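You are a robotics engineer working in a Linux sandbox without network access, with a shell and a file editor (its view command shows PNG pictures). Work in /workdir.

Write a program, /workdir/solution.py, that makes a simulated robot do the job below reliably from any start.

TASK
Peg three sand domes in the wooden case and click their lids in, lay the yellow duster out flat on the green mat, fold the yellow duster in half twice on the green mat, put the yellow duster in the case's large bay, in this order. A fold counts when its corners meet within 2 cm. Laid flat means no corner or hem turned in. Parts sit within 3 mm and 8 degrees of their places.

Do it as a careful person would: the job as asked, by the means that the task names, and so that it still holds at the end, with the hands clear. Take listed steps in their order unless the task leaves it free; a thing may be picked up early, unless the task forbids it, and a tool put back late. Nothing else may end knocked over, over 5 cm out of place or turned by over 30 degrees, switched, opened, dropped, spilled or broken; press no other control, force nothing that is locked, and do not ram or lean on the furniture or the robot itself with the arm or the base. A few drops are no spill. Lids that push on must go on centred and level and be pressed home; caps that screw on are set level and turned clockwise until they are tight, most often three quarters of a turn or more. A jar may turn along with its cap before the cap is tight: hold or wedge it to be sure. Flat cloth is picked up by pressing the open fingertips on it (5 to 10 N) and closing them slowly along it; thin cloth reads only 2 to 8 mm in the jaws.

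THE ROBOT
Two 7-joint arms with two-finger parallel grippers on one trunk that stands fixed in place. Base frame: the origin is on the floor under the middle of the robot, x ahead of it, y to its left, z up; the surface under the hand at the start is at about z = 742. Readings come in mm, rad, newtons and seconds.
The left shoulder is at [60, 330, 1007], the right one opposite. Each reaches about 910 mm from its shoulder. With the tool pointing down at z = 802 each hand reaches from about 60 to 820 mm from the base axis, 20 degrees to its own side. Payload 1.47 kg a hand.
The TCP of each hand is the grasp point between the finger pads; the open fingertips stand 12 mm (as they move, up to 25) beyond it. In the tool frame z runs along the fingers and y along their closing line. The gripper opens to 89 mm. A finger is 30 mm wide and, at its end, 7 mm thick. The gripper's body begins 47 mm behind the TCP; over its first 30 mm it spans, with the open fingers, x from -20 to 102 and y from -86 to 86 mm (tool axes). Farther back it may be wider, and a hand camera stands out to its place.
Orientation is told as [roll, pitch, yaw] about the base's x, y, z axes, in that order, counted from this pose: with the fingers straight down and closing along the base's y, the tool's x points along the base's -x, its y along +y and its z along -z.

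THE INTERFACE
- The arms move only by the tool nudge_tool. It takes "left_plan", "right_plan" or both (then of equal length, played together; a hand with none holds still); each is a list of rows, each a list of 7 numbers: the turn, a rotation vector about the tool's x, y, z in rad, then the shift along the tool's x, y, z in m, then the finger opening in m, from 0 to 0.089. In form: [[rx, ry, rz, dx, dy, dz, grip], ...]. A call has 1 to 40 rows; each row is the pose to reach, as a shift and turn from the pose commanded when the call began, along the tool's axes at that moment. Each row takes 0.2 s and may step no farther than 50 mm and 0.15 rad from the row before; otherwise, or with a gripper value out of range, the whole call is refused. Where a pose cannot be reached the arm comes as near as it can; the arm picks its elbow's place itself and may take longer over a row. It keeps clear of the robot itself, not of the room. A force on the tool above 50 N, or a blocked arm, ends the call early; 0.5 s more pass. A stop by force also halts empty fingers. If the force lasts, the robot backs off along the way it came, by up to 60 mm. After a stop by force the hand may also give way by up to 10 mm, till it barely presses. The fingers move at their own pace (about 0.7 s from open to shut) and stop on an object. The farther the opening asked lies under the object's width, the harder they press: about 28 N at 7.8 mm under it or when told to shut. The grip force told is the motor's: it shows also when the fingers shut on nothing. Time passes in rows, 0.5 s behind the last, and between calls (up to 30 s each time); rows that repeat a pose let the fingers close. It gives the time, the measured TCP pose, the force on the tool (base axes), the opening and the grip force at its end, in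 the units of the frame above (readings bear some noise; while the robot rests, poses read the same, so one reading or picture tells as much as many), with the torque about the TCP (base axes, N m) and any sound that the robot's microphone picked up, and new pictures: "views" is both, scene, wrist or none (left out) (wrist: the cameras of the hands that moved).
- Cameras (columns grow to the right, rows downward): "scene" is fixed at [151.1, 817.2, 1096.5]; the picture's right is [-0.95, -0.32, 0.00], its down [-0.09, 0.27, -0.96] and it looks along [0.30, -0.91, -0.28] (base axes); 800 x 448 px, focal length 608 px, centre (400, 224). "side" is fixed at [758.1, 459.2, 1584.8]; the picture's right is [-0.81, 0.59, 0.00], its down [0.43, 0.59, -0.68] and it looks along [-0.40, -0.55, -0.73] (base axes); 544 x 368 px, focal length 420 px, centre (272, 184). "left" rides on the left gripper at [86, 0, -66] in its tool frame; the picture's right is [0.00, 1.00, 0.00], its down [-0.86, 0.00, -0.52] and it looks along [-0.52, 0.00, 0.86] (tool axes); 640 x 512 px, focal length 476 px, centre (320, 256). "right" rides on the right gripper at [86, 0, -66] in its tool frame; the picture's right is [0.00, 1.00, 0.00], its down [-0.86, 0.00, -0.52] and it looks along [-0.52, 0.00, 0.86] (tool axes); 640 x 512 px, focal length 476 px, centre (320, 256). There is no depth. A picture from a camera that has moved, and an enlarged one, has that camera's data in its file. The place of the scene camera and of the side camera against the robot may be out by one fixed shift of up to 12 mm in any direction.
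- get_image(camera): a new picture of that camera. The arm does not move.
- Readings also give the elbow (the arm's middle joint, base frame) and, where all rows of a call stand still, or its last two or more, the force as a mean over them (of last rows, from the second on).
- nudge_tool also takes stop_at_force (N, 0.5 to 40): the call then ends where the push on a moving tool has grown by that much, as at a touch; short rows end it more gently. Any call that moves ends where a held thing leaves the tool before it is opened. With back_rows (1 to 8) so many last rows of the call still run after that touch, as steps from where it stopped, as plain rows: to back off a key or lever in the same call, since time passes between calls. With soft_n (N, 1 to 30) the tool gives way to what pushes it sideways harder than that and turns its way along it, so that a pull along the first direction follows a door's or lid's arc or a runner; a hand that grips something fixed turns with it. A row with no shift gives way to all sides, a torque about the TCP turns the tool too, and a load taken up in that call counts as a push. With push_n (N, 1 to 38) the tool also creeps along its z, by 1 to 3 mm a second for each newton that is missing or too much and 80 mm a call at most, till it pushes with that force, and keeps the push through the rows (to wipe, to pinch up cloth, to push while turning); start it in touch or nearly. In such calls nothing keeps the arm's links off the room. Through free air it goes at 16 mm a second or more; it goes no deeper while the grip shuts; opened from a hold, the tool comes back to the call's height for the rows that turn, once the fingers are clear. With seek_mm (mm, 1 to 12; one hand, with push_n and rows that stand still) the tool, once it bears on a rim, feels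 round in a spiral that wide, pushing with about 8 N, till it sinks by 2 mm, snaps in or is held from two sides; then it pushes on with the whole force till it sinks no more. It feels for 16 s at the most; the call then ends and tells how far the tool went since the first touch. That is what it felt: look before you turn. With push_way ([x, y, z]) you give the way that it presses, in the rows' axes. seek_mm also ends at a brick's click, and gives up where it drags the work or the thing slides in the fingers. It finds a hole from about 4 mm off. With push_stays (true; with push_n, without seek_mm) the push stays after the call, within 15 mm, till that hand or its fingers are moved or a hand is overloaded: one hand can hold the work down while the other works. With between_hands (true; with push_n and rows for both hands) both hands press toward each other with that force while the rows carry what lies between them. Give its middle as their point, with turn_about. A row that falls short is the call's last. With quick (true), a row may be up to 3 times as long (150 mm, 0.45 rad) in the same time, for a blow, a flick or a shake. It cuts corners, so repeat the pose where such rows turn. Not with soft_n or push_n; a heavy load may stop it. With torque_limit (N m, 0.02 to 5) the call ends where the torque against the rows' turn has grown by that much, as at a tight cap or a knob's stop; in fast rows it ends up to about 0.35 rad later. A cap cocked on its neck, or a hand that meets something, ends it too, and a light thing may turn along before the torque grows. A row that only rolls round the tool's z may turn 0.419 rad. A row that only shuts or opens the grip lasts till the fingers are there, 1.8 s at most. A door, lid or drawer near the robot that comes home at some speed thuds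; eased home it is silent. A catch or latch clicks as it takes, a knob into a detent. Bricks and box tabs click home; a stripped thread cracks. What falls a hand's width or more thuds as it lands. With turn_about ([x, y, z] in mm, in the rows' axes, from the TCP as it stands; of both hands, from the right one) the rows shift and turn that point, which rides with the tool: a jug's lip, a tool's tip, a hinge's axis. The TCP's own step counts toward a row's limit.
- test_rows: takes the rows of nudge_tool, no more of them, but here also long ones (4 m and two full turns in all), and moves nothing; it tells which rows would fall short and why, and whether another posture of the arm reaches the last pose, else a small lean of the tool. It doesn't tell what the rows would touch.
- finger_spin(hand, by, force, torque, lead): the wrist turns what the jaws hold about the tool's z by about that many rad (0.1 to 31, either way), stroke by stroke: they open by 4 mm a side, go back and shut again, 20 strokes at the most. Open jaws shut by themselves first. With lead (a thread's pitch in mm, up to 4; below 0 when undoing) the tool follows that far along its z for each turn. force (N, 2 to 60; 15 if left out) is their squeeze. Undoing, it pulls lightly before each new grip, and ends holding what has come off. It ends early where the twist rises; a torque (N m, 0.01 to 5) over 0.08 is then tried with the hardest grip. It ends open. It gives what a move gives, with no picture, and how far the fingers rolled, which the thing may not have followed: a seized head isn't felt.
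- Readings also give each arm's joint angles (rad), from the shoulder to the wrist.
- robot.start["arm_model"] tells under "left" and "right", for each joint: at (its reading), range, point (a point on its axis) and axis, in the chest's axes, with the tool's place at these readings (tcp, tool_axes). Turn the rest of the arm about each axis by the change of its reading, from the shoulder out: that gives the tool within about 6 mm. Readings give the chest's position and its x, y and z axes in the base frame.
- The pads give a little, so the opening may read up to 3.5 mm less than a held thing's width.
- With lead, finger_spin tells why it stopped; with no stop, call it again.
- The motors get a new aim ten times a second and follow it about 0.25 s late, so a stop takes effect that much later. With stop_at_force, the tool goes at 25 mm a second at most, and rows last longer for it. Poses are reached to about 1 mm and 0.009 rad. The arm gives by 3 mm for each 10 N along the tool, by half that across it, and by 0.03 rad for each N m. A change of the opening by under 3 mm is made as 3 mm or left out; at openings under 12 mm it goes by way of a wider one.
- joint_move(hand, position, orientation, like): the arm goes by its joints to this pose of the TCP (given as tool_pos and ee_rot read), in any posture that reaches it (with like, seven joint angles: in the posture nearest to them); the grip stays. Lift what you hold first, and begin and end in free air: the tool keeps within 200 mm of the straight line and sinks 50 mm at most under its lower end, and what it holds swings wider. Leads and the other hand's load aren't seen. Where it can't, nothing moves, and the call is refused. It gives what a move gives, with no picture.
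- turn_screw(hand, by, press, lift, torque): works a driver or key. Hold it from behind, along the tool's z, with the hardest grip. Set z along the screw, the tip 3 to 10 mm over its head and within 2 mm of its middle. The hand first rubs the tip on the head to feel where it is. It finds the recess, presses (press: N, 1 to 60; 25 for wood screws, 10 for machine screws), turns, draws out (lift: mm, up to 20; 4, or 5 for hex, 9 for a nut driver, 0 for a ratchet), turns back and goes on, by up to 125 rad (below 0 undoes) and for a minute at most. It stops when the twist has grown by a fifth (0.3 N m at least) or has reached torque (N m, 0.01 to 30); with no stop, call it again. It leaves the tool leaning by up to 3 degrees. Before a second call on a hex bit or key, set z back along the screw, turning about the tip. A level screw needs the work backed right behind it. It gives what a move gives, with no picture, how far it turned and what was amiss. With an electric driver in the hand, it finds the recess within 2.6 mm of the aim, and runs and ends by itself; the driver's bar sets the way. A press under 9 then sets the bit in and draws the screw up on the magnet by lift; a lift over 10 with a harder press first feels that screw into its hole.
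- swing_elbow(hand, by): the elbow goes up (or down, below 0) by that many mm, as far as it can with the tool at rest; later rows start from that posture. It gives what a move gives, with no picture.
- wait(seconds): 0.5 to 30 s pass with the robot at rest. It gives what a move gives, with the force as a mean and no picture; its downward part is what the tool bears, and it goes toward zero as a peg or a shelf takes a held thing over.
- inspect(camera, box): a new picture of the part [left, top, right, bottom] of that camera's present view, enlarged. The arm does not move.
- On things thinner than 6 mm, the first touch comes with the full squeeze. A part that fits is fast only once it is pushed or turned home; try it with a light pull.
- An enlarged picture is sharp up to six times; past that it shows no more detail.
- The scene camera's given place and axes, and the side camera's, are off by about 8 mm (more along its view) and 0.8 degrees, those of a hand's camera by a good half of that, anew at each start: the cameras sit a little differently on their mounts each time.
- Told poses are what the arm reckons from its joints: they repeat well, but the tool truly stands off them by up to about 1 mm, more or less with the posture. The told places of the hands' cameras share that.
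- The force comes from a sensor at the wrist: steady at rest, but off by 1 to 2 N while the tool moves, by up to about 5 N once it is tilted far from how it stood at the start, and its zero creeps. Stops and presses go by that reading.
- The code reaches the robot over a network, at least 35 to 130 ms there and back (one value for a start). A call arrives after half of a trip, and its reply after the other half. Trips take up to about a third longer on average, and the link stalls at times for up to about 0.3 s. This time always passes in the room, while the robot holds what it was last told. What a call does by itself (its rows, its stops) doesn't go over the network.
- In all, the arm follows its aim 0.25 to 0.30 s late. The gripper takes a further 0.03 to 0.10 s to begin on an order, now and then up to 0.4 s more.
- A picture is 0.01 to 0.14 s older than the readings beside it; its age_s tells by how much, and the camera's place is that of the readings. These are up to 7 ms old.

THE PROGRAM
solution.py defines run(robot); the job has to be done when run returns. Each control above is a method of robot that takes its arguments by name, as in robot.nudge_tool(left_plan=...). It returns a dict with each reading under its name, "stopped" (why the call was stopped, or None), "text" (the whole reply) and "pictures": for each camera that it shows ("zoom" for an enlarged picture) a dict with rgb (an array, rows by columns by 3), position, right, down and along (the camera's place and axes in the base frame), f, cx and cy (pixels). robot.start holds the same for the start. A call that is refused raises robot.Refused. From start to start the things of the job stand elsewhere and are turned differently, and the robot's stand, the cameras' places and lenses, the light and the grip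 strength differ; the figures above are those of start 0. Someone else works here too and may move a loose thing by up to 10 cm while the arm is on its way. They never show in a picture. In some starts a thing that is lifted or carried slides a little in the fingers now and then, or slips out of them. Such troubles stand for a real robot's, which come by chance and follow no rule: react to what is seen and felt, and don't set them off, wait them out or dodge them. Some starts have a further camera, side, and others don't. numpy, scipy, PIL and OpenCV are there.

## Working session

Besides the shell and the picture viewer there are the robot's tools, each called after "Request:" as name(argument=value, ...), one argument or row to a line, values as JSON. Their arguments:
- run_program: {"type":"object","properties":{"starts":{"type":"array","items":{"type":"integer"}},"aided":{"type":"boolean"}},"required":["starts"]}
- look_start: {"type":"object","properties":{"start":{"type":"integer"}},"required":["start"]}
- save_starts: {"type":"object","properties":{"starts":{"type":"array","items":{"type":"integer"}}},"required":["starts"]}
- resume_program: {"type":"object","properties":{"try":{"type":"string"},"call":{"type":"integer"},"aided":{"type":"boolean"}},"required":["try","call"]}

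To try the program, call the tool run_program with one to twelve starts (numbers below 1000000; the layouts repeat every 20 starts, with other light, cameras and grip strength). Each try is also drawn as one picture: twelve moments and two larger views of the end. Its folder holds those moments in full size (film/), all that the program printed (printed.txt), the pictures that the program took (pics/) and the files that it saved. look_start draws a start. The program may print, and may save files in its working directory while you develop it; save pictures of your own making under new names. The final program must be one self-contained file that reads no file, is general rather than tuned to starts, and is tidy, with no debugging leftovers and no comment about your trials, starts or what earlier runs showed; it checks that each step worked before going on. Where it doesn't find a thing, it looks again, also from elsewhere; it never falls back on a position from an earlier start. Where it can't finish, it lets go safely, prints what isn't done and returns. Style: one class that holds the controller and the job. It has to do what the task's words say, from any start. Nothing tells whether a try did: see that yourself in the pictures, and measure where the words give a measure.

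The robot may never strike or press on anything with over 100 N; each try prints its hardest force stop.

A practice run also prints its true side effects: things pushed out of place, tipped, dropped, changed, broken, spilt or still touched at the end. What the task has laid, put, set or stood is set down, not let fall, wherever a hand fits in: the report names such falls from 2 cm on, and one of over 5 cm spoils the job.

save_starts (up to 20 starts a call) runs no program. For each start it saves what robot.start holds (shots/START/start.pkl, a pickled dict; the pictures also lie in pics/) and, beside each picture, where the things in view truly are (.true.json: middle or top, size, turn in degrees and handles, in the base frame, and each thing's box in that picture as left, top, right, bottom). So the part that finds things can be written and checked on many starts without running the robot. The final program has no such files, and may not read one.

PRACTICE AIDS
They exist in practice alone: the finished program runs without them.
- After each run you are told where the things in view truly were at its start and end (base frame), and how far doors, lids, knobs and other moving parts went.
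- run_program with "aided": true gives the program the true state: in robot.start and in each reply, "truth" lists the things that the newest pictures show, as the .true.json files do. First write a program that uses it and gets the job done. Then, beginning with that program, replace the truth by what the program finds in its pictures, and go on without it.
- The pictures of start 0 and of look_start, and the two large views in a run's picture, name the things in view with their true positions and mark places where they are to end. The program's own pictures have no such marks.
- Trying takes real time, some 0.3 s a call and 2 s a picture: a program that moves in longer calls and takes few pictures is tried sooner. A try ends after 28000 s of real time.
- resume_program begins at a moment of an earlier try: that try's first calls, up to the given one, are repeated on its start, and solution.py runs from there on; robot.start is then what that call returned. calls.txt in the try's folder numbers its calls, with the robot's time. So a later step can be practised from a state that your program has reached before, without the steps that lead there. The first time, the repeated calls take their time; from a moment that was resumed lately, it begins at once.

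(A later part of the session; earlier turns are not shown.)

```bash
cd /workdir && cat src/d_0survey.py src/z_debug.py src/x_parts.py
```

```text
    # ------------------------------------------------------------------ finding the things

    def mat_mask(self, pic):
        red, blue, light = self.tints(pic, 2.0)
        return ((abs(red) < 0.15) & (abs(blue) < 0.15) & (light > -0.8)).astype(np.uint8)

    def grid_pixels(self, pic):
        """Pixels on the lines of the mat's grid."""
        mat = cv2.erode(self.mat_mask(pic), np.ones((11, 11), np.uint8)) > 0
        smooth = cv2.GaussianBlur(np.log(pic['rgb'].astype(np.float32).mean(2) + 3), (0, 0), 1.5)
        xx, yy, xy = (cv2.Sobel(smooth, -1, *d) for d in ((2, 0), (0, 2), (1, 1)))
        ridge = np.hypot((xx - yy) / 2, xy) - (xx + yy) / 2
        pixels = np.argwhere(mat & (ridge > np.percentile(ridge[mat], 96)))[:, ::-1]
        return pixels[np.linspace(0, len(pixels) - 1, 1500).astype(int)]

    def calibrate(self, pics):
        """Finds how the cameras sit on the hands: all pictures must show one and the same square grid on the mat."""
        pixels = [self.grid_pixels(pic) for pic in pics]

        def on_mat(x):
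            errors = dict(zip(HANDS, x[:12].reshape(2, 6)))
            return [on_plane(self.mounted(pic, errors[pic['hand']]), uv, TABLE) for pic, uv in zip(pics, pixels)]

        def off_grid(x):
            return wrap(local(np.concatenate(on_mat(x)), grid + x[12:] * [1, 1, 0.001]), GRID)

        def wave(angle):
            return np.exp(2j * np.pi / GRID * local(first, np.r_[first.mean(0)[:2], angle])).mean(0)

        x = np.zeros(15)
        first = on_mat(x)[0]
        angle = max(np.arange(-0.8, 0.8, 0.01), key=lambda a: abs(wave(a)).sum())
        grid = np.r_[placed(np.angle(wave(angle)) * GRID / 2 / np.pi, np.r_[first.mean(0)[:2], angle]), angle]
        for gate in (14, 8, 4, 2.5, 2):
            off = abs(off_grid(x))
            on_line = (off < gate) & (off[:, ::-1] > gate)
            x = least_squares(lambda x: np.r_[off_grid(x)[on_line] / 2, x[:12] / np.tile(np.repeat([3, 5], 3), 2)], x,
                              loss='soft_l1', max_nfev=5).x
        self.log('CAL', np.round(x, 1).tolist(), np.round(np.median(abs(off_grid(x)).min(1).reshape(-1, 1500), 1), 2))  #dbg
        self.mounts = dict(zip(HANDS, x[:12].reshape(2, 6)))

    def plan_view(self, pic, layers, z, cell):
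        """The places of a grid of cells at height z, and layers of a picture at these places (zero where unseen)."""
        middle = on_plane(pic, [pic['cx'], pic['cy']], z)
        steps = np.arange(-0.85, 0.85, cell / norm(middle - pic['position'])) * norm(middle - pic['position'])
        places = middle + np.stack(np.meshgrid(steps, steps, [0], indexing='ij'), -1)[:, :, 0]
        pixels = project(pic, places).astype(np.float32)
        seen = self.in_view(pic, pixels)
        return places, np.stack([cv2.remap(layer.astype(np.float32), pixels, None, cv2.INTER_LINEAR) * seen for layer in layers], -1)

    def mat_corner(self, pics):
        """The near right corner of as much of the mat as the pictures show."""
        seen = []
        for pic in pics:
            mat = cv2.morphologyEx(self.mat_mask(pic), cv2.MORPH_OPEN, np.ones((15, 15), np.uint8))
            labels = cv2.connectedComponents(mat)[1]
            seen.append(on_plane(pic, np.argwhere(labels == np.bincount(labels[labels > 0]).argmax())[::7, ::-1], TABLE))
        return np.percentile(np.concatenate(seen)[:, :2], 0.02, axis=0)

    def find_box(self, pic, half, top, pattern, turn):
        """The pose of the box whose pattern (weights of wood and of maroon at its own places) fits the picture best,
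        and how well it fits. The box is taken to lie beside the case, once that is known."""
        red, blue, _ = self.tints(pic)
        wood = (abs(red - 0.62) < 0.22) & (blue > -0.42)
        places, layers = self.plan_view(pic, [1.0 * wood - self.mat_mask(pic), red > 0.84], top - 4, 4.0)
        if half is BOARD_HALF:
            layers[(abs(local(places, self.case)) < CASE_HALF + 10).all(-1)] = 0
        steps = np.arange(-55, 56) * 4.0
        around, best = np.stack(np.meshgrid(steps, steps, indexing='ij'), -1), (-1, None)
        for angle in np.arange(-turn / 2, turn / 2, 0.06):
            weights = np.stack(pattern(local(around, np.array([0, 0, angle]))), -1).astype(np.float32)
            scores = sum(cv2.filter2D(layers[..., k], -1, weights[..., k], borderType=cv2.BORDER_CONSTANT) for k in (0, 1))
            score = scores.max() / (abs(weights[..., 0]).sum() + np.maximum(weights[..., 1], 0).sum())
            if score > best[0]:
                best = score, np.r_[places.reshape(-1, 3)[scores.argmax(), :2], angle]
        return self.refine_box(pic, half, top, best[1]), best[0]

    def refine_box(self, pic, half, top, pose):
        """Draws the outline of a box that stands on the mat onto the picture's edges."""
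        ways = np.repeat([[1, 0], [0, 1], [-1, 0], [0, -1]], 40, 0)
        points = (ways + ways[:, ::-1] * np.tile(np.linspace(-0.93, 0.93, 40), 4)[:, None]) * half
        mat = self.mat_mask(pic)
        for reach in (4, 3, 2, 1.5, 1, 1):
            xy, out = placed(points, pose), placed(ways, pose) - pose[:2]
            facing = ((pic['position'][:2] - xy) * out).sum(1) > 0
            edge = np.c_[xy, np.where(facing, TABLE, top)]
            along = project(pic, edge + np.cross(UP, np.c_[out, 0 * facing])) - project(pic, edge)
            pixels, normals = project(pic, edge), unit(along) @ [[0, 1], [-1, 0]]
            scale = ((project(pic, edge + np.c_[out, 0 * facing]) - pixels) * normals).sum(1)
            off, weight = self.nearest_edges(pic, pixels, normals, reach * abs(scale).mean(), 1.0)
            beyond = (pixels + normals * (scale * 9)[:, None]).astype(np.float32)
            weight = weight * self.in_view(pic, pixels) * cv2.remap(mat, beyond[None], None, cv2.INTER_NEAREST)[0]
            rows = np.r_[np.c_[out, cross(xy - pose[:2], out), off / scale] * weight[:, None], np.diag([0.3, 0.3, 30, 0])]
            pose = pose + np.linalg.lstsq(rows[:, :3], rows[:, 3], rcond=None)[0]
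        return pose

    def find_case(self, pic):
        def pattern(xy):
            body, near = ((abs(xy) < CASE_HALF + margin).all(-1) for margin in (0, 25))
            bay = (abs(xy - [PEG_OFFSET, 0]) < [PEG_BAY_HALF, BAY_HALF]).all(-1)
            return 1.0 * (body & ~bay) - (near & ~body), 4.0 * bay - 1.0 * (near & ~bay)

        return self.find_box(pic, CASE_HALF, CASE_TOP, pattern, 2 * np.pi)

    def find_board(self, pic):
        def pattern(xy):
            body, near = ((abs(xy) < BOARD_HALF + margin).all(-1) for margin in (0, 30))
            return 2.0 * body - near, 0.0 * body

        return self.find_box(pic, BOARD_HALF, BOARD_TOP, pattern, np.pi)

    def spots_of(self, pic, layer, z, inner, outer, least):
        """The places on the mat round which a layer is higher at the inner radius than at the outer, on most sides;
        the strongest first."""
        places, view = self.plan_view(pic, [layer, np.ones_like(layer)], z, 1.0)
        view = cv2.GaussianBlur(view, (0, 0), 1.8)
        inside, around = (np.stack([np.roll(view, np.round(r * heading(a)).astype(int), (0, 1)) for a in np.arange(12) * np.pi / 6])
                          for r in (inner, outer))
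        steps = np.sort((inside[..., 0] - around[..., 0]) * around[..., 1], 0)
        scores = steps[1:5].mean(0) * (places[..., 0] > self.mat[0] + 8)
        found = []
        while scores.max() > least:
            found.append(places.reshape(-1, 3)[scores.argmax()])
            scores[norm(places - found[-1]) < 1.2 * outer] = 0
        return found

    def free_places(self, pic, room):
        """Places with so much bare mat all round them."""
        places, mat = self.plan_view(pic, [self.mat_mask(pic)], TABLE, 5.0)
        return places[5 * cv2.distanceTransform((mat[..., 0] > 0.5).astype(np.uint8), cv2.DIST_L2, 3) > room]

    def survey(self):
        """Looks at the mat from far and near with both hands, for the cameras' true places and the room to work in."""
        aims = {'left': at([430, 210], TABLE), 'right': at([490, -200], TABLE)}
        for h in HANDS:
            self.posture(h, *self.view_pose(h, aims[h], 560, -1.5 * np.pi))
        self.shift(HANDS, 0, grip=89)
        pics = [self.picture(h, 'A') for h in HANDS]
        self.mat = self.mat_corner(pics)
        self.case = self.find_case(pics[0])[0]
        self.travel({'left': (*self.view_pose('left', at(self.case[:2] + [0, 230], TABLE), 380, -np.pi), 89),
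                     'right': (*self.view_pose('right', at([500, self.case[1] - 500], TABLE), 450, -np.pi), 89)})
        pics += [self.picture(h, 'B') for h in HANDS]
        self.mat = self.mat_corner(pics)
        self.wall = self.mat[1] - 30
        self.near_x = max(self.mat[0] + 25, 330 + 0.5 * max(0, self.wall + 620))
        for h, pic, aside in zip(HANDS, pics, (280, -300)):
            free = np.r_[self.free_places(pic, 60), [aims[h]]]
            aims[h] = free[norm(free[:, :2] - [520, self.case[1] + aside]).argmin()]
        for turn in (1.4, -1.4):
            self.travel({h: (*self.view_pose(h, aims[h], far, self.easy_yaw(h, aims[h]) + turn, CAMERA_TILT), 89)
                         for h, far in zip(HANDS, (190, 240))})
            pics += [self.picture(h, 'C') for h in HANDS]
        self.calibrate(pics)
        self.log('mat', np.round(self.mat), 'near', self.near_x)  #dbg

    def look_over(self, attempt=0):
        """Finds the case and the board from above, and the likely places of loose domes and lids.
        Later attempts look from elsewhere."""
        aside = np.array([0, 90]) + (attempt > 0) * 90 * heading(2.4 * attempt)
        for _ in range(3):
            pose = self.view_pose('left', at(self.case[:2] + aside, TABLE), 540, -1.5 * np.pi)
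            self.travel({'left': (*pose, 89), 'right': self.rest_pose('right')}, 860)
            self.tidy_arm('left')
            pic = self.picture('left', 'over')
            case, score = self.find_case(pic)
            if score > 0.6:
                break
            aside = np.array([0, 0]) if aside.any() else self.random.uniform(-150, 150, 2)
            self.case = case if score > 0.35 else self.case
        else:
            raise Trouble('the case is not to be seen')
        self.case = case
        board, score = self.find_board(pic)
        self.board = board if score > 0.45 else None
        self.free = self.free_places(pic, 50)
        red, blue, light = self.tints(pic)
        pale = (np.clip(blue / 0.35 + 0.85, 0, 1) * (light > 0.1) * (abs(red - 0.48) < 0.23)).astype(np.float32)
        domes = self.spots_of(pic, light + np.maximum(red - 0.4, 0) < -1.15, TABLE + 24, 14, 33, 0.2)
        lids = self.spots_of(pic, cv2.morphologyEx(pale, cv2.MORPH_OPEN, np.ones((3, 3))), TABLE + 10, 3, 11, 0.18)
        pegs = [self.peg(k) for k in range(3)]
        lids = [p for p in lids if all(norm(np.cross(p - d, unit(d - pic['position']))) > 24 for d in domes)
                and all(norm(p - peg) > 17 for peg in pegs)]
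        domes = [p for p in domes if all(norm(p - peg) > 30 for peg, has in zip(pegs, self.pegged) if has)]
        self.loose = {'dome': domes, 'lid': lids}
        self.log('OVER case', np.round(self.case, 2).tolist(), 'board', np.round(board, 2).tolist(), {k: [np.round(p[:2]).astype(int).tolist() for p in v] for k, v in self.loose.items()})  #dbg

    def peg(self, k):
        return at(placed([PEG_OFFSET, PEG_ROW[k]], self.case), PEG_TOP)
    def log(self, *a):
        print('%6.1f' % self.reply['t'], *a, flush=True)
    def notes(self):
        return [l[:100] for l in self.reply['text'].split('\n') if not l.startswith(('hardest', 'left_', 'right_', 'chest', 't:', 'truth', 'stops so', 'hardest', 'left joints', 'right joints', 'stopped in'))]
    def say(self, tag, hands):
        self.log(tag, ' | '.join('%s %s o%s F%s w%s ff%s' % (h[0], self.read(h, 'tool_pos').tolist(), np.round(self.attitude[h], 2).tolist(), self.read(h, 'wrist_force').tolist(), self.read(h, 'width'), self.read(h, 'finger_force')) for h in hands), *self.notes())
    def watch(self):
        r = self.reply
        with open('track.txt', 'a') as f:
            f.write(json.dumps({k: (np.asarray(v).tolist() if k != 'text' else [l for l in v.split('\n') if not l.startswith(('left_', 'right_', 'chest', 't:', 'truth'))]) for k, v in r.items() if k not in ('pictures', 'truth')}) + '\n')
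        if r['stopped'] and 'as much as was asked' not in r['stopped']: self.log('STOPPED', r['stopped'], self.notes())
        if self.read('right', 'elbow')[1] < self.wall + 140: self.log('ELBOW', self.read('right', 'elbow'), self.read('right', 'joint angles'))
    def keep(self, pic, name):
        self.shots += 1
        name = 'p%02d_%s' % (self.shots, name)
        Image.fromarray(np.asarray(pic['rgb'])).save(name + '.png')
        d = {k: np.asarray(v).tolist() for k, v in pic.items() if k not in ('rgb', 'soft')}; d['truth'] = self.truth; d['t'] = self.reply['t']
        if name.endswith('_right'): self.log('PIC', name)
        json.dump(d, open(name + '.json', 'w'))
    def thing(self, name):
        found = [t for t in self.truth or [] if t['name'] == name]
        return found[0] if found else None
    def cloth_truth(self):
        d = self.thing('yellow duster')
        if d:
            c = np.array(d['own_corners'])
            self.log('  TRUE corners', np.round(c).astype(int).tolist(), 'open', d['lies_open'], 'top', d['top_z'], 'dist', [int(norm(c[i] - c[j])) for i, j in ((0, 1), (1, 2), (2, 3), (3, 0), (0, 2), (1, 3))])


    def tell(self, tag, part):
        near = [t for t in self.truth or [] if t['name'].endswith(part.solid.kind)]
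        t = min(near, key=lambda t: norm(t['centre'] - part.centre)) if near else None
        self.log(tag, part.solid.kind, np.round(part.centre, 1), 'tilt %.1f az %.2f match %.2f score %.0f' % (np.degrees(part.tilt), bearing(part.axis), part.match, part.score), 'true %s %s' % (t['centre'], t['tilt']) if t and tag[:3] in ('top', 'bot') else '')

    def show(self, name):
        shape = self.find_duster(name); q = self.square_of(shape)
        self.log('SHAPE', name, 'area', round(shape.area), q and ('sides', np.round(q.sides).tolist(), 'wavy', round(q.wavy), 'blunt', np.round(q.blunt).tolist(), 'skew', round(q.skew)))
        return q

    def test(self):
        self.mode = dict(parts=7)
        self.survey()
        self.log('domes', self.fit_parts(DOME, self.pegged, self.peg_dome))
        if all(self.pegged): self.log('lids', self.fit_parts(LID, self.lidded, self.click_lid))
        self.travel({h: self.rest_pose(h) for h in HANDS}, 860)


def run(robot):
    import traceback, io, contextlib
    job = Job(robot)
    with open('log.txt', 'w') as f, contextlib.redirect_stdout(f):
        try:
            job.test()
        except Exception:
            print(traceback.format_exc())
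    print('real %.0f' % (time.time() - job.t0), job.pegged, job.lidded)
```

```bash
cd /workdir && for s in 17 2; do echo "=== $s"; cut -c1-200 runs/019_start$s/log.txt | head -90; done
```

```text
=== 17
   2.7 ELBOW [ 193.  -495.1 1215.9] [ 1.997 -0.777 -1.576  1.745 -0.785  1.442 -2.595]
  10.1 PIC p02_A_right
  14.7 PIC p04_B_right
  18.0 PIC p06_C_right
  22.0 PIC p08_C_right
  22.0 CAL [4.4, -4.9, 10.0, 7.6, 0.2, -2.6, -4.7, 2.0, -0.7, 1.4, -7.5, 1.0, -7.4, -9.1, 1.5] [0.28 0.32 0.34 0.33 0.34 0.31 0.32 0.32]
  22.0 mat [ 289. -616.] near 330.0
  26.4 OVER case [489.68, 49.97, 0.0] board [453.97, 249.3, 0.0] {'dome': [[398, 208], [408, 283], [523, 278]], 'lid': [[576, 212], [341, 290], [462, 189], [545, 296], [298, 407], [549, 269], [298, 39
  32.2 top dome [400.7 206.  767.1] tilt 0.3 az -2.72 match 0.75 score 105 true [401.0, 206.0, 768.0] 0
  35.5 both dome [400.4 205.7 768.7] tilt 0.2 az -2.66 match 0.69 score 189 true [401.0, 206.0, 768.0] 0
  35.5 grasp yaw -3.34 pitch 0.00 off 0.0 depth 9.0 gap 5.9 cost 0.0
  43.5 gripped l [401.0, 205.7, 783.6] o[-3.34, 0.0, 0.0] F[0.1, -0.2, 0.3] w41.3 ff18.9
  48.3 held [-0.1  0.5 -0.2] dome [377.9 -19.3 828.1] tilt 0.6 az 1.45 match 0.45 score 39 
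  48.3 slid dome [378.7 -19.7 829.2] tilt 0.5 az 0.19 match 0.51 score 51 
  48.3 target [-0.6  0.4  0. ] peg [377.3 -18.5 755.3] tilt 0.0 az 0.77 match 0.61 score 39 
  51.5   line [ 0.78 -0.4   4.06]
  52.5   line [-0.62  0.5   3.06]
  53.5   line [-0.22 -0.5   2.06]
  54.5   line [ 1.08 -0.2   2.96]
  55.5   line [-0.49  0.34  2.06]
  56.9 in [-0.3  0.5 -5.1] l [376.8, -17.1, 781.8] o[-3.14, 0.01, 0.0] F[0.7, -0.3, 0.5] w41.3 ff18.6
  68.2 seat [-1.9  2.   0.1] dome [376.  -16.8 766.1] tilt 0.2 az -1.46 match 0.61 score 164 
  70.2 OVER case [488.5, 50.03, -0.0] board [454.3, 250.1, 0.0] {'dome': [[409, 283], [524, 278]], 'lid': [[342, 290], [577, 211], [463, 189], [546, 296], [549, 276], [429, 299]]}
  75.4 top dome [410.6 279.1 766.3] tilt 0.1 az 1.43 match 0.71 score 97 true [411.0, 279.0, 768.0] 0
  78.2 both dome [410.4 279.  767.7] tilt 0.1 az 2.74 match 0.67 score 188 true [411.0, 279.0, 768.0] 0
  78.2 grasp yaw -2.55 pitch 0.00 off 0.0 depth 9.0 gap 8.7 cost 0.1
  86.9 gripped l [410.6, 278.6, 782.8] o[-2.55, 0.0, -0.0] F[-0.7, -0.2, 3.5] w41.3 ff19.6
  92.0 held [-0.2  0.6 -0.3] dome [376.5  49.6 828.3] tilt 1.6 az 1.09 match 0.42 score 34 
  92.0 slid dome [377.8  49.  830.3] tilt 1.3 az -0.12 match 0.52 score 53 
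  92.0 target [-0.6  0.  -0. ] peg [376.3  50.3 755.3] tilt 0.0 az 0.57 match 0.62 score 40 
  93.9 held [ 0.3 -0.1  0.2] dome [376.   50.8 828.6] tilt 0.4 az -0.93 match 0.52 score 54 
  93.9 slid dome [376.   50.8 828.5] tilt 0.3 az -0.90 match 0.52 score 54 
  93.9 target [ 0.2  0.1 -0. ] peg [376.5  50.4 755.3] tilt 0.0 az 0.82 match 0.61 score 39 
  97.1   line [-0.01 -0.92  4.51]
  98.1   line [0.59 0.32 2.31]
  99.1   line [-0.31  0.12  2.51]
 100.1   line [-0.31  0.08  2.51]
 101.1   line [-0.31  0.08  2.51]
 102.5 in [ 0.8 -0.3 -5.4] l [375.6, 51.2, 780.8] o[-3.15, 0.03, -0.0] F[0.3, -0.4, 0.8] w41.3 ff19.1
 114.0 seat [-0.7  1.  -0.2] dome [376.3  51.3 765.8] tilt 0.0 az 1.78 match 0.52 score 148 
 116.0 OVER case [488.79, 50.02, -0.0] board [454.51, 249.75, -0.0] {'dome': [[523, 278]], 'lid': [[342, 290], [577, 212], [463, 189], [549, 295], [549, 268]]}
 121.6 top dome [522.5 273.8 766. ] tilt 0.1 az 2.14 match 0.74 score 102 true [523.0, 274.0, 768.0] 0
 124.5 both dome [522.3 273.8 767.8] tilt 0.1 az -1.65 match 0.70 score 197 true [523.0, 274.0, 768.0] 0
 124.5 grasp yaw -3.05 pitch 0.00 off 2.0 depth 9.0 gap 8.8 cost 0.2
 132.5 gripped l [520.4, 272.9, 782.2] o[-3.05, 0.0, 0.0] F[0.3, -0.4, -0.2] w40.8 ff20.1
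 137.3 held [-0.1  0.7 -0.4] dome [377.  117.4 829.4] tilt 0.6 az 1.51 match 0.43 score 36 
 137.3 slid dome [377.8 116.8 830.5] tilt 1.4 az -0.10 match 0.50 score 49 
 137.3 target [-0.1 -0.1 -0. ] peg [376.7 118.3 755.3] tilt 0.0 az 0.55 match 0.60 score 37 
 140.4   line [0.51 0.38 4.73]
 141.4   line [-0.39 -0.02  2.63]
 142.4   line [-0.39  0.08  2.63]
 143.4   line [0.71 0.28 2.43]
 144.4   line [ 0.01 -1.12  2.23]
 145.9 in [ 0.4 -0.7 -5.7] l [373.9, 119.0, 780.4] o[-3.14, 0.03, -0.01] F[0.1, -0.4, 0.8] w40.8 ff19.5
 157.1 seat [-0.7  0.3 -0.7] dome [376.1 118.8 765.3] tilt 0.1 az -1.41 match 0.54 score 149 
 157.1 domes True
 159.2 OVER case [488.62, 50.09, -0.0] board [454.3, 249.83, 0.0] {'dome': [], 'lid': [[342, 290], [576, 212], [463, 189]]}
 164.8 top lid [341.2 290.6 749.4] tilt 1.3 az -2.57 match 0.91 score 123 true [342.0, 291.0, 748.0] 0
 169.4 both lid [341.3 290.3 748.8] tilt 0.6 az -2.88 match 0.73 score 202 true [342.0, 291.0, 748.0] 0
 169.4 grasp yaw -3.14 pitch 0.00 off 4.5 depth 2.8 gap 3.5 cost 0.5
 176.3 gripped l [336.9, 291.2, 770.7] o[-3.14, 0.01, 0.0] F[0.4, -0.3, -0.3] w14.3 ff17.9
 181.7 held [-0.   0.3  0. ] lid [377.8 -17.9 815.3] tilt 1.4 az 2.74 match 0.27 score 4 
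 181.7 slid lid [378.  -18.7 815.6] tilt 1.0 az 0.54 match 0.59 score 56 
 181.7 target [-1.   0.9 -0. ] dome [375.6 -17.7 766. ] tilt 0.0 az -0.57 match 0.70 score 88 
 183.4 held [ 0.  -0.4 -0. ] lid [375.8 -17.7 816.7] tilt 0.4 az -0.16 match 0.57 score 53 
 183.4 slid lid [375.7 -17.6 816.6] tilt 0.3 az -0.06 match 0.58 score 53 
 183.4 target [-0.1  0.1 -0. ] dome [375.5 -17.6 766. ] tilt 0.1 az -0.75 match 0.70 score 87 
 186.3   line [0.74 1.26 4.18]
 187.3   line [-0.06 -0.64  1.38]
 188.3   line [-0.46  0.46  2.98]
 189.3   line [-0.26 -0.34  2.98]
 190.3   line [ 0.64 -0.44  1.78]
 191.1 in [ 0.8 -0.3 -2.3] l [371.9, -17.5, 810.1] o[-3.14, 0.01, 0.01] F[-0.2, -0.5, -0.2] w14.3 ff18.1
 196.6 collar [376.1 -18.  784.3] 255.0 255.0 33
 200.9 on handle 0.4 l [376.1, -18.1, 816.1] o[-3.98, -0.01, -0.0] F[0.2, -0.3, 0.2] w0.0 ff14.2
 203.4 pressed -1.2 l [376.8, -19.1, 814.5] o[-3.98, -0.0, -0.0] F[-3.6, 3.7, 15.0] w0.0 ff14.5 heard: snap
 204.4 short left 6.9 0.002 []
 206.1 collar [376.  -17.9 784.3] 254.0 254.0 30
 208.9 OVER case [488.84, 49.75, -0.0] board [454.85, 249.81, -0.0] {'dome': [], 'lid': [[577, 212], [463, 189], [298, 393], [298, 373]]}
 213.8 top lid [577.5 212.7 746.6] tilt 148.3 az 0.87 match 0.69 score 70 true [578.0, 212.0, 748.0] 148
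 216.7 both lid [577.5 212.7 747. ] tilt 148.1 az 0.87 match 0.69 score 152 true [578.0, 212.0, 748.0] 148
 216.7 grasp yaw -2.26 pitch 0.00 off -9.0 depth 3.5 gap 1.5 cost 3.3
 225.1 gripped l [583.1, 220.1, 768.2] o[-2.26, 0.0, 0.0] F[0.3, -0.6, -0.5] w14.3 ff16.6
 227.3 set down at [615. 258. 742.] yaw -4.47 tip 1.10 tilt 1.48 drop -0.9
 242.8 OVER case [488.85, 49.81, -0.0] board [454.6, 249.66, 0.0] {'dome': [], 'lid': [[614, 261], [464, 189], [298, 395]]}
 247.8 top lid [615.2 258.3 749.3] tilt 73.7 az -1.15 match 0.66 score 66 true [616.0, 259.0, 749.0] 74
 251.1 both lid [615.2 258.3 748.9] tilt 73.5 az -1.15 match 0.66 score 147 true [616.0, 259.0, 749.0] 74
 251.1 grasp yaw -4.32 pitch 0.00 off -9.0 depth 5.6 gap 1.3 cost 1.6
 258.3 gripped l [618.7, 249.9, 767.9] o[-4.32, 0.0, 0.0] F[0.3, -0.6, -0.4] w7.3 ff0.1
 258.3 TROUBLE the fingers missed a lid
=== 2
   2.1 ELBOW [  92.9 -403.  1294. ] [ 1.456 -0.346 -0.902  2.142 -0.286  1.234 -2.464]
   8.7 PIC p02_A_right
  13.4 PIC p04_B_right
  17.0 PIC p06_C_right
  21.0 PIC p08_C_right
  21.0 CAL [1.1, 2.2, -1.8, -2.1, -2.6, -3.6, 5.1, 2.8, 1.5, -0.5, 0.9, 11.7, 1.1, 3.9, -0.4] [0.3  0.32 0.33 0.33 0.32 0.28 0.29 0.33]
  21.0 mat [ 200. -502.] near 373.7757634406053
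  27.6 OVER case [389.75, 150.49, -0.0] board [354.99, 351.3, 0.01] {'dome': [[265, 406], [330, 310], [411, 403]], 'lid': [[338, 418], [259, 276], [398, 360]]}
  33.4 top dome [260.  415.9 765.2] tilt 13.7 az 1.86 match 0.70 score 86 true [260.0, 416.0, 765.0] 16
  37.1 both dome [260.  416.  765.2] tilt 14.1 az 1.87 match 0.66 score 167 true [260.0, 416.0, 765.0] 16
  37.1 grasp yaw -2.75 pitch 0.00 off 0.0 depth 9.0 gap 7.5 cost 0.0
  45.9 gripped l [258.1, 419.0, 779.0] o[-2.75, 0.07, -0.24] F[-0.8, -0.1, 0.4] w40.3 ff23.1
  51.5 held [-0.3 -0.3  0.2] dome [277.3  81.6 827.2] tilt 1.6 az 1.10 match 0.65 score 78 
  51.5 slid dome [277.   81.7 826.9] tilt 1.5 az 1.38 match 0.67 score 82 
  51.5 target [0.8 0.1 0. ] peg [278.3  82.2 755.3] tilt 0.0 az -0.19 match 0.55 score 32 
  54.7   line [-0.44  0.52  4.26]
  55.7   line [ 0.26 -0.98  3.16]
  56.8   line [-0.04  0.42  1.76]
  57.8   line [0.16 0.52 2.86]
  58.8   line [-0.54 -0.38  2.86]
  60.3 in [ 0.1 -0.3 -7.3] l [277.3, 81.1, 780.4] o[-3.14, 0.02, 0.03] F[-0.1, 1.1, 1.3] w40.3 ff23.3
  72.2 seat [ 0.2 -0.3 -0.7] dome [277.7  81.9 765.3] tilt 0.2 az -1.02 match 0.51 score 140 
  74.4 OVER case [389.84, 149.98, 0.0] board [354.31, 351.0, 0.0] {'dome': [[330, 310], [412, 403]], 'lid': [[338, 418], [258, 276], [398, 360]]}
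  78.8 top dome [331.6 307.3 765.7] tilt 0.1 az 0.51 match 0.72 score 99 true [332.0, 307.0, 768.0] 0
  81.6 both dome [331.4 307.5 768. ] tilt 0.3 az -0.92 match 0.66 score 181 true [332.0, 307.0, 768.0] 0
  81.6 grasp yaw -3.24 pitch 0.00 off 0.0 depth 9.0 gap 8.7 cost 0.0
  89.3 gripped l [330.7, 308.3, 783.1] o[-3.24, -0.0, 0.0] F[0.0, 0.3, 0.5] w40.7 ff23.4
  94.0 held [ 0.4 -0.3 -0.1] dome [278.5 149.1 827.9] tilt 0.1 az 1.56 match 0.67 score 82 
  94.0 slid dome [278.8 149.1 828.1] tilt 0.3 az 0.47 match 0.68 score 84 
  94.0 target [0.5 0.1 0. ] peg [278.7 149.6 755.3] tilt 0.0 az -0.16 match 0.52 score 29 
  97.3   line [-0.6   0.09  4.1 ]
  98.3   line [ 0.4  -0.71  2.  ]
  99.3   line [0.1  1.19 2.8 ]
 100.4   line [ 0.5  -0.61  3.1 ]
 101.4   line [-0.6   0.19  2.  ]
 102.9 in [-0.7  0.1 -7.4] l [277.0, 149.3, 780.9] o[-3.14, -0.01, 0.01] F[-0.2, 0.9, 1.1] w40.7 ff23.6
 114.6 seat [0.2 0.  0.1] dome [278.4 149.6 766.1] tilt 0.6 az -0.69 match 0.53 score 137 
 116.8 OVER case [389.69, 149.77, -0.0] board [354.16, 351.25, 0.0] {'dome': [[411, 402]], 'lid': [[337, 418], [258, 275], [397, 359], [416, 437]]}
 122.1 top dome [413.3 415.3 764.5] tilt 18.6 az 1.57 match 0.79 score 104 true [414.0, 415.0, 766.0] 19
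 125.9 both dome [413.1 415.2 765.4] tilt 18.4 az 1.58 match 0.77 score 202 true [414.0, 415.0, 766.0] 19
 125.9 grasp yaw -1.86 pitch 0.00 off 0.0 depth 9.0 gap 8.0 cost 0.2
 134.6 gripped l [414.1, 419.2, 778.9] o[-1.86, 0.0, -0.32] F[-1.1, 0.0, 0.6] w40.7 ff23.7
 140.3 held [-0.6 -0.3 -0.5] dome [277.  217.2 827.5] tilt 1.6 az -0.19 match 0.62 score 71 
 140.3 slid dome [276.7 217.3 827.5] tilt 0.9 az -0.02 match 0.67 score 82 
 140.3 target [ 1.3  0.4 -0. ] peg [278.3 217.7 755.3] tilt 0.0 az 0.06 match 0.55 score 32 
 143.6   line [ 0.36 -1.21  4.1 ]
 144.6   line [0.06 0.39 2.9 ]
 145.6   line [0.16 0.29 1.9 ]
 146.7   line [0.26 0.23 3.1 ]
 147.7   line [-0.44 -0.71  1.8 ]
 149.2 in [ 0.1 -0.5 -6.7] l [278.3, 216.9, 780.1] o[-3.13, 0.03, 0.0] F[0.4, 0.4, 0.8] w40.7 ff23.3
 161.4 seat [ 0.7  0.4 -0.8] dome [277.7 217.7 765.2] tilt 0.2 az -0.96 match 0.53 score 150 
 161.4 domes True
 165.3 OVER case [389.8, 149.67, 0.0] board [354.63, 351.0, 0.0] {'dome': [], 'lid': [[337, 418], [258, 277], [397, 360]]}
 171.5 top lid [337.2 418.3 749. ] tilt 1.4 az 1.90 match 0.94 score 112 true [337.0, 418.0, 748.0] 0
 175.5 both lid [337.1 418.3 748.7] tilt 0.2 az 1.74 match 0.73 score 191 true [337.0, 418.0, 748.0] 0
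 175.5 grasp yaw -1.57 pitch 0.00 off -4.5 depth 2.8 gap 3.5 cost 0.6
 183.8 gripped l [336.8, 422.6, 770.6] o[-1.57, 0.0, -0.01] F[0.6, 0.5, 0.2] w5.2 ff0.0
 183.8 TROUBLE the fingers missed a lid
 190.7 OVER case [389.99, 149.64, 0.0] board [354.47, 350.61, 0.0] {'dome': [], 'lid': [[434, 430], [259, 276], [398, 359]]}
 195.8 top lid [434.2 431.3 748.9] tilt 0.8 az 1.98 match 0.93 score 111 true [435.0, 431.0, 748.0] 0
 199.2 both lid [434.3 431.2 748.5] tilt 0.2 az 1.79 match 0.78 score 198 true [435.0, 431.0, 748.0] 0
 199.2 grasp yaw -2.85 pitch 0.00 off 0.0 depth 2.8 gap 3.7 cost 0.0
 207.1 gripped l [434.4, 431.7, 770.1] o[-2.85, 0.0, -0.0] F[0.5, 0.3, -0.1] w14.1 ff22.3
 212.8 held [ 0.1 -0.6  0.1] lid [277.7  81.3 817.2] tilt 1.1 az -1.33 match 0.47 score 36 
 212.8 slid lid [277.5  81.6 817. ] tilt 0.9 az 1.06 match 0.61 score 59 
 212.8 target [-0.4  0.8 -0. ] dome [277.5  81.7 766. ] tilt 0.1 az 0.16 match 0.70 score 87 
 215.7   line [ 1.01 -0.19  4.55]
 216.7   line [-0.19  0.51  2.15]
 217.8   line [-0.59 -0.59  3.25]
 218.8   line [0.31 0.21 1.95]
 219.8   line [0.21 0.31 3.25]
 220.8 in [ 0.3 -0.1 -2.9] l [278.1, 80.6, 809.7] o[-3.14, 0.01, 0.02] F[0.4, -0.1, 2.5] w14.1 ff21.9
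 226.3 collar [278.4  81.9 784.3] 211.8 203.5 19
 230.8 on handle 1.1 l [279.0, 82.1, 816.8] o[-3.99, 0.0, -0.0] F[0.4, 0.5, 1.2] w0.0 ff18.7
 233.2 pressed -0.6 l [279.7, 81.1, 815.1] o[-3.99, 0.0, -0.01] F[-2.0, 4.5, 14.5] w0.0 ff18.8 heard: snap
 234.2 short left 6.9 0.002 []
 236.1 collar [278.4  81.3 784.3] 239.0 227.5 23
 241.1 OVER case [390.01, 149.57, 0.0] board [354.13, 350.61, -0.0] {'dome': [], 'lid': [[260, 276], [397, 359]]}
 246.0 top lid [261.2 272.8 747.8] tilt 128.0 az -0.61 match 0.76 score 87 true [261.0, 273.0, 748.0] 129
 251.0 both lid [261.1 272.8 747.7] tilt 128.4 az -0.60 match 0.74 score 171 true [261.0, 273.0, 748.0] 129
 263.6 OVER case [390.08, 149.49, 0.0] board [354.34, 362.46, 0.01] {'dome': [], 'lid': [[258, 275], [397, 370]]}
 268.6 top lid [261.3 272.8 747.4] tilt 127.8 az -0.61 match 0.74 score 82 true [261.0, 273.0, 748.0] 129
 273.8 both lid [261.2 272.9 747.4] tilt 128.4 az -0.61 match 0.74 score 168 true [261.0, 273.0, 748.0] 129
 285.8 OVER case [390.31, 149.79, 0.0] board [354.61, 374.88, 0.01] {'dome': [], 'lid': [[260, 275], [397, 384]]}
 289.8 top lid [261.1 272.7 747.7] tilt 127.8 az -0.61 match 0.74 score 83 true [261.0, 273.0, 748.0] 129
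 294.4 both lid [261.1 272.9 747.2] tilt 128.4 az -0.60 match 0.73 score 166 true [261.0, 273.0, 748.0] 129
 306.4 OVER case [389.75, 149.86, 0.0] board [353.76, 387.99, 0.01] {'dome': [[626, 358]], 'lid': [[258, 275], [397, 396]]}
 310.4 top lid [261.1 272.7 747.7] tilt 127.9 az -0.61 match 0.74 score 84 true [261.0, 273.0, 748.0] 129
 314.7 both lid [261.1 272.8 747.1] tilt 128.5 az -0.61 match 0.73 score 167 true [261.0, 273.0, 748.0] 129
```

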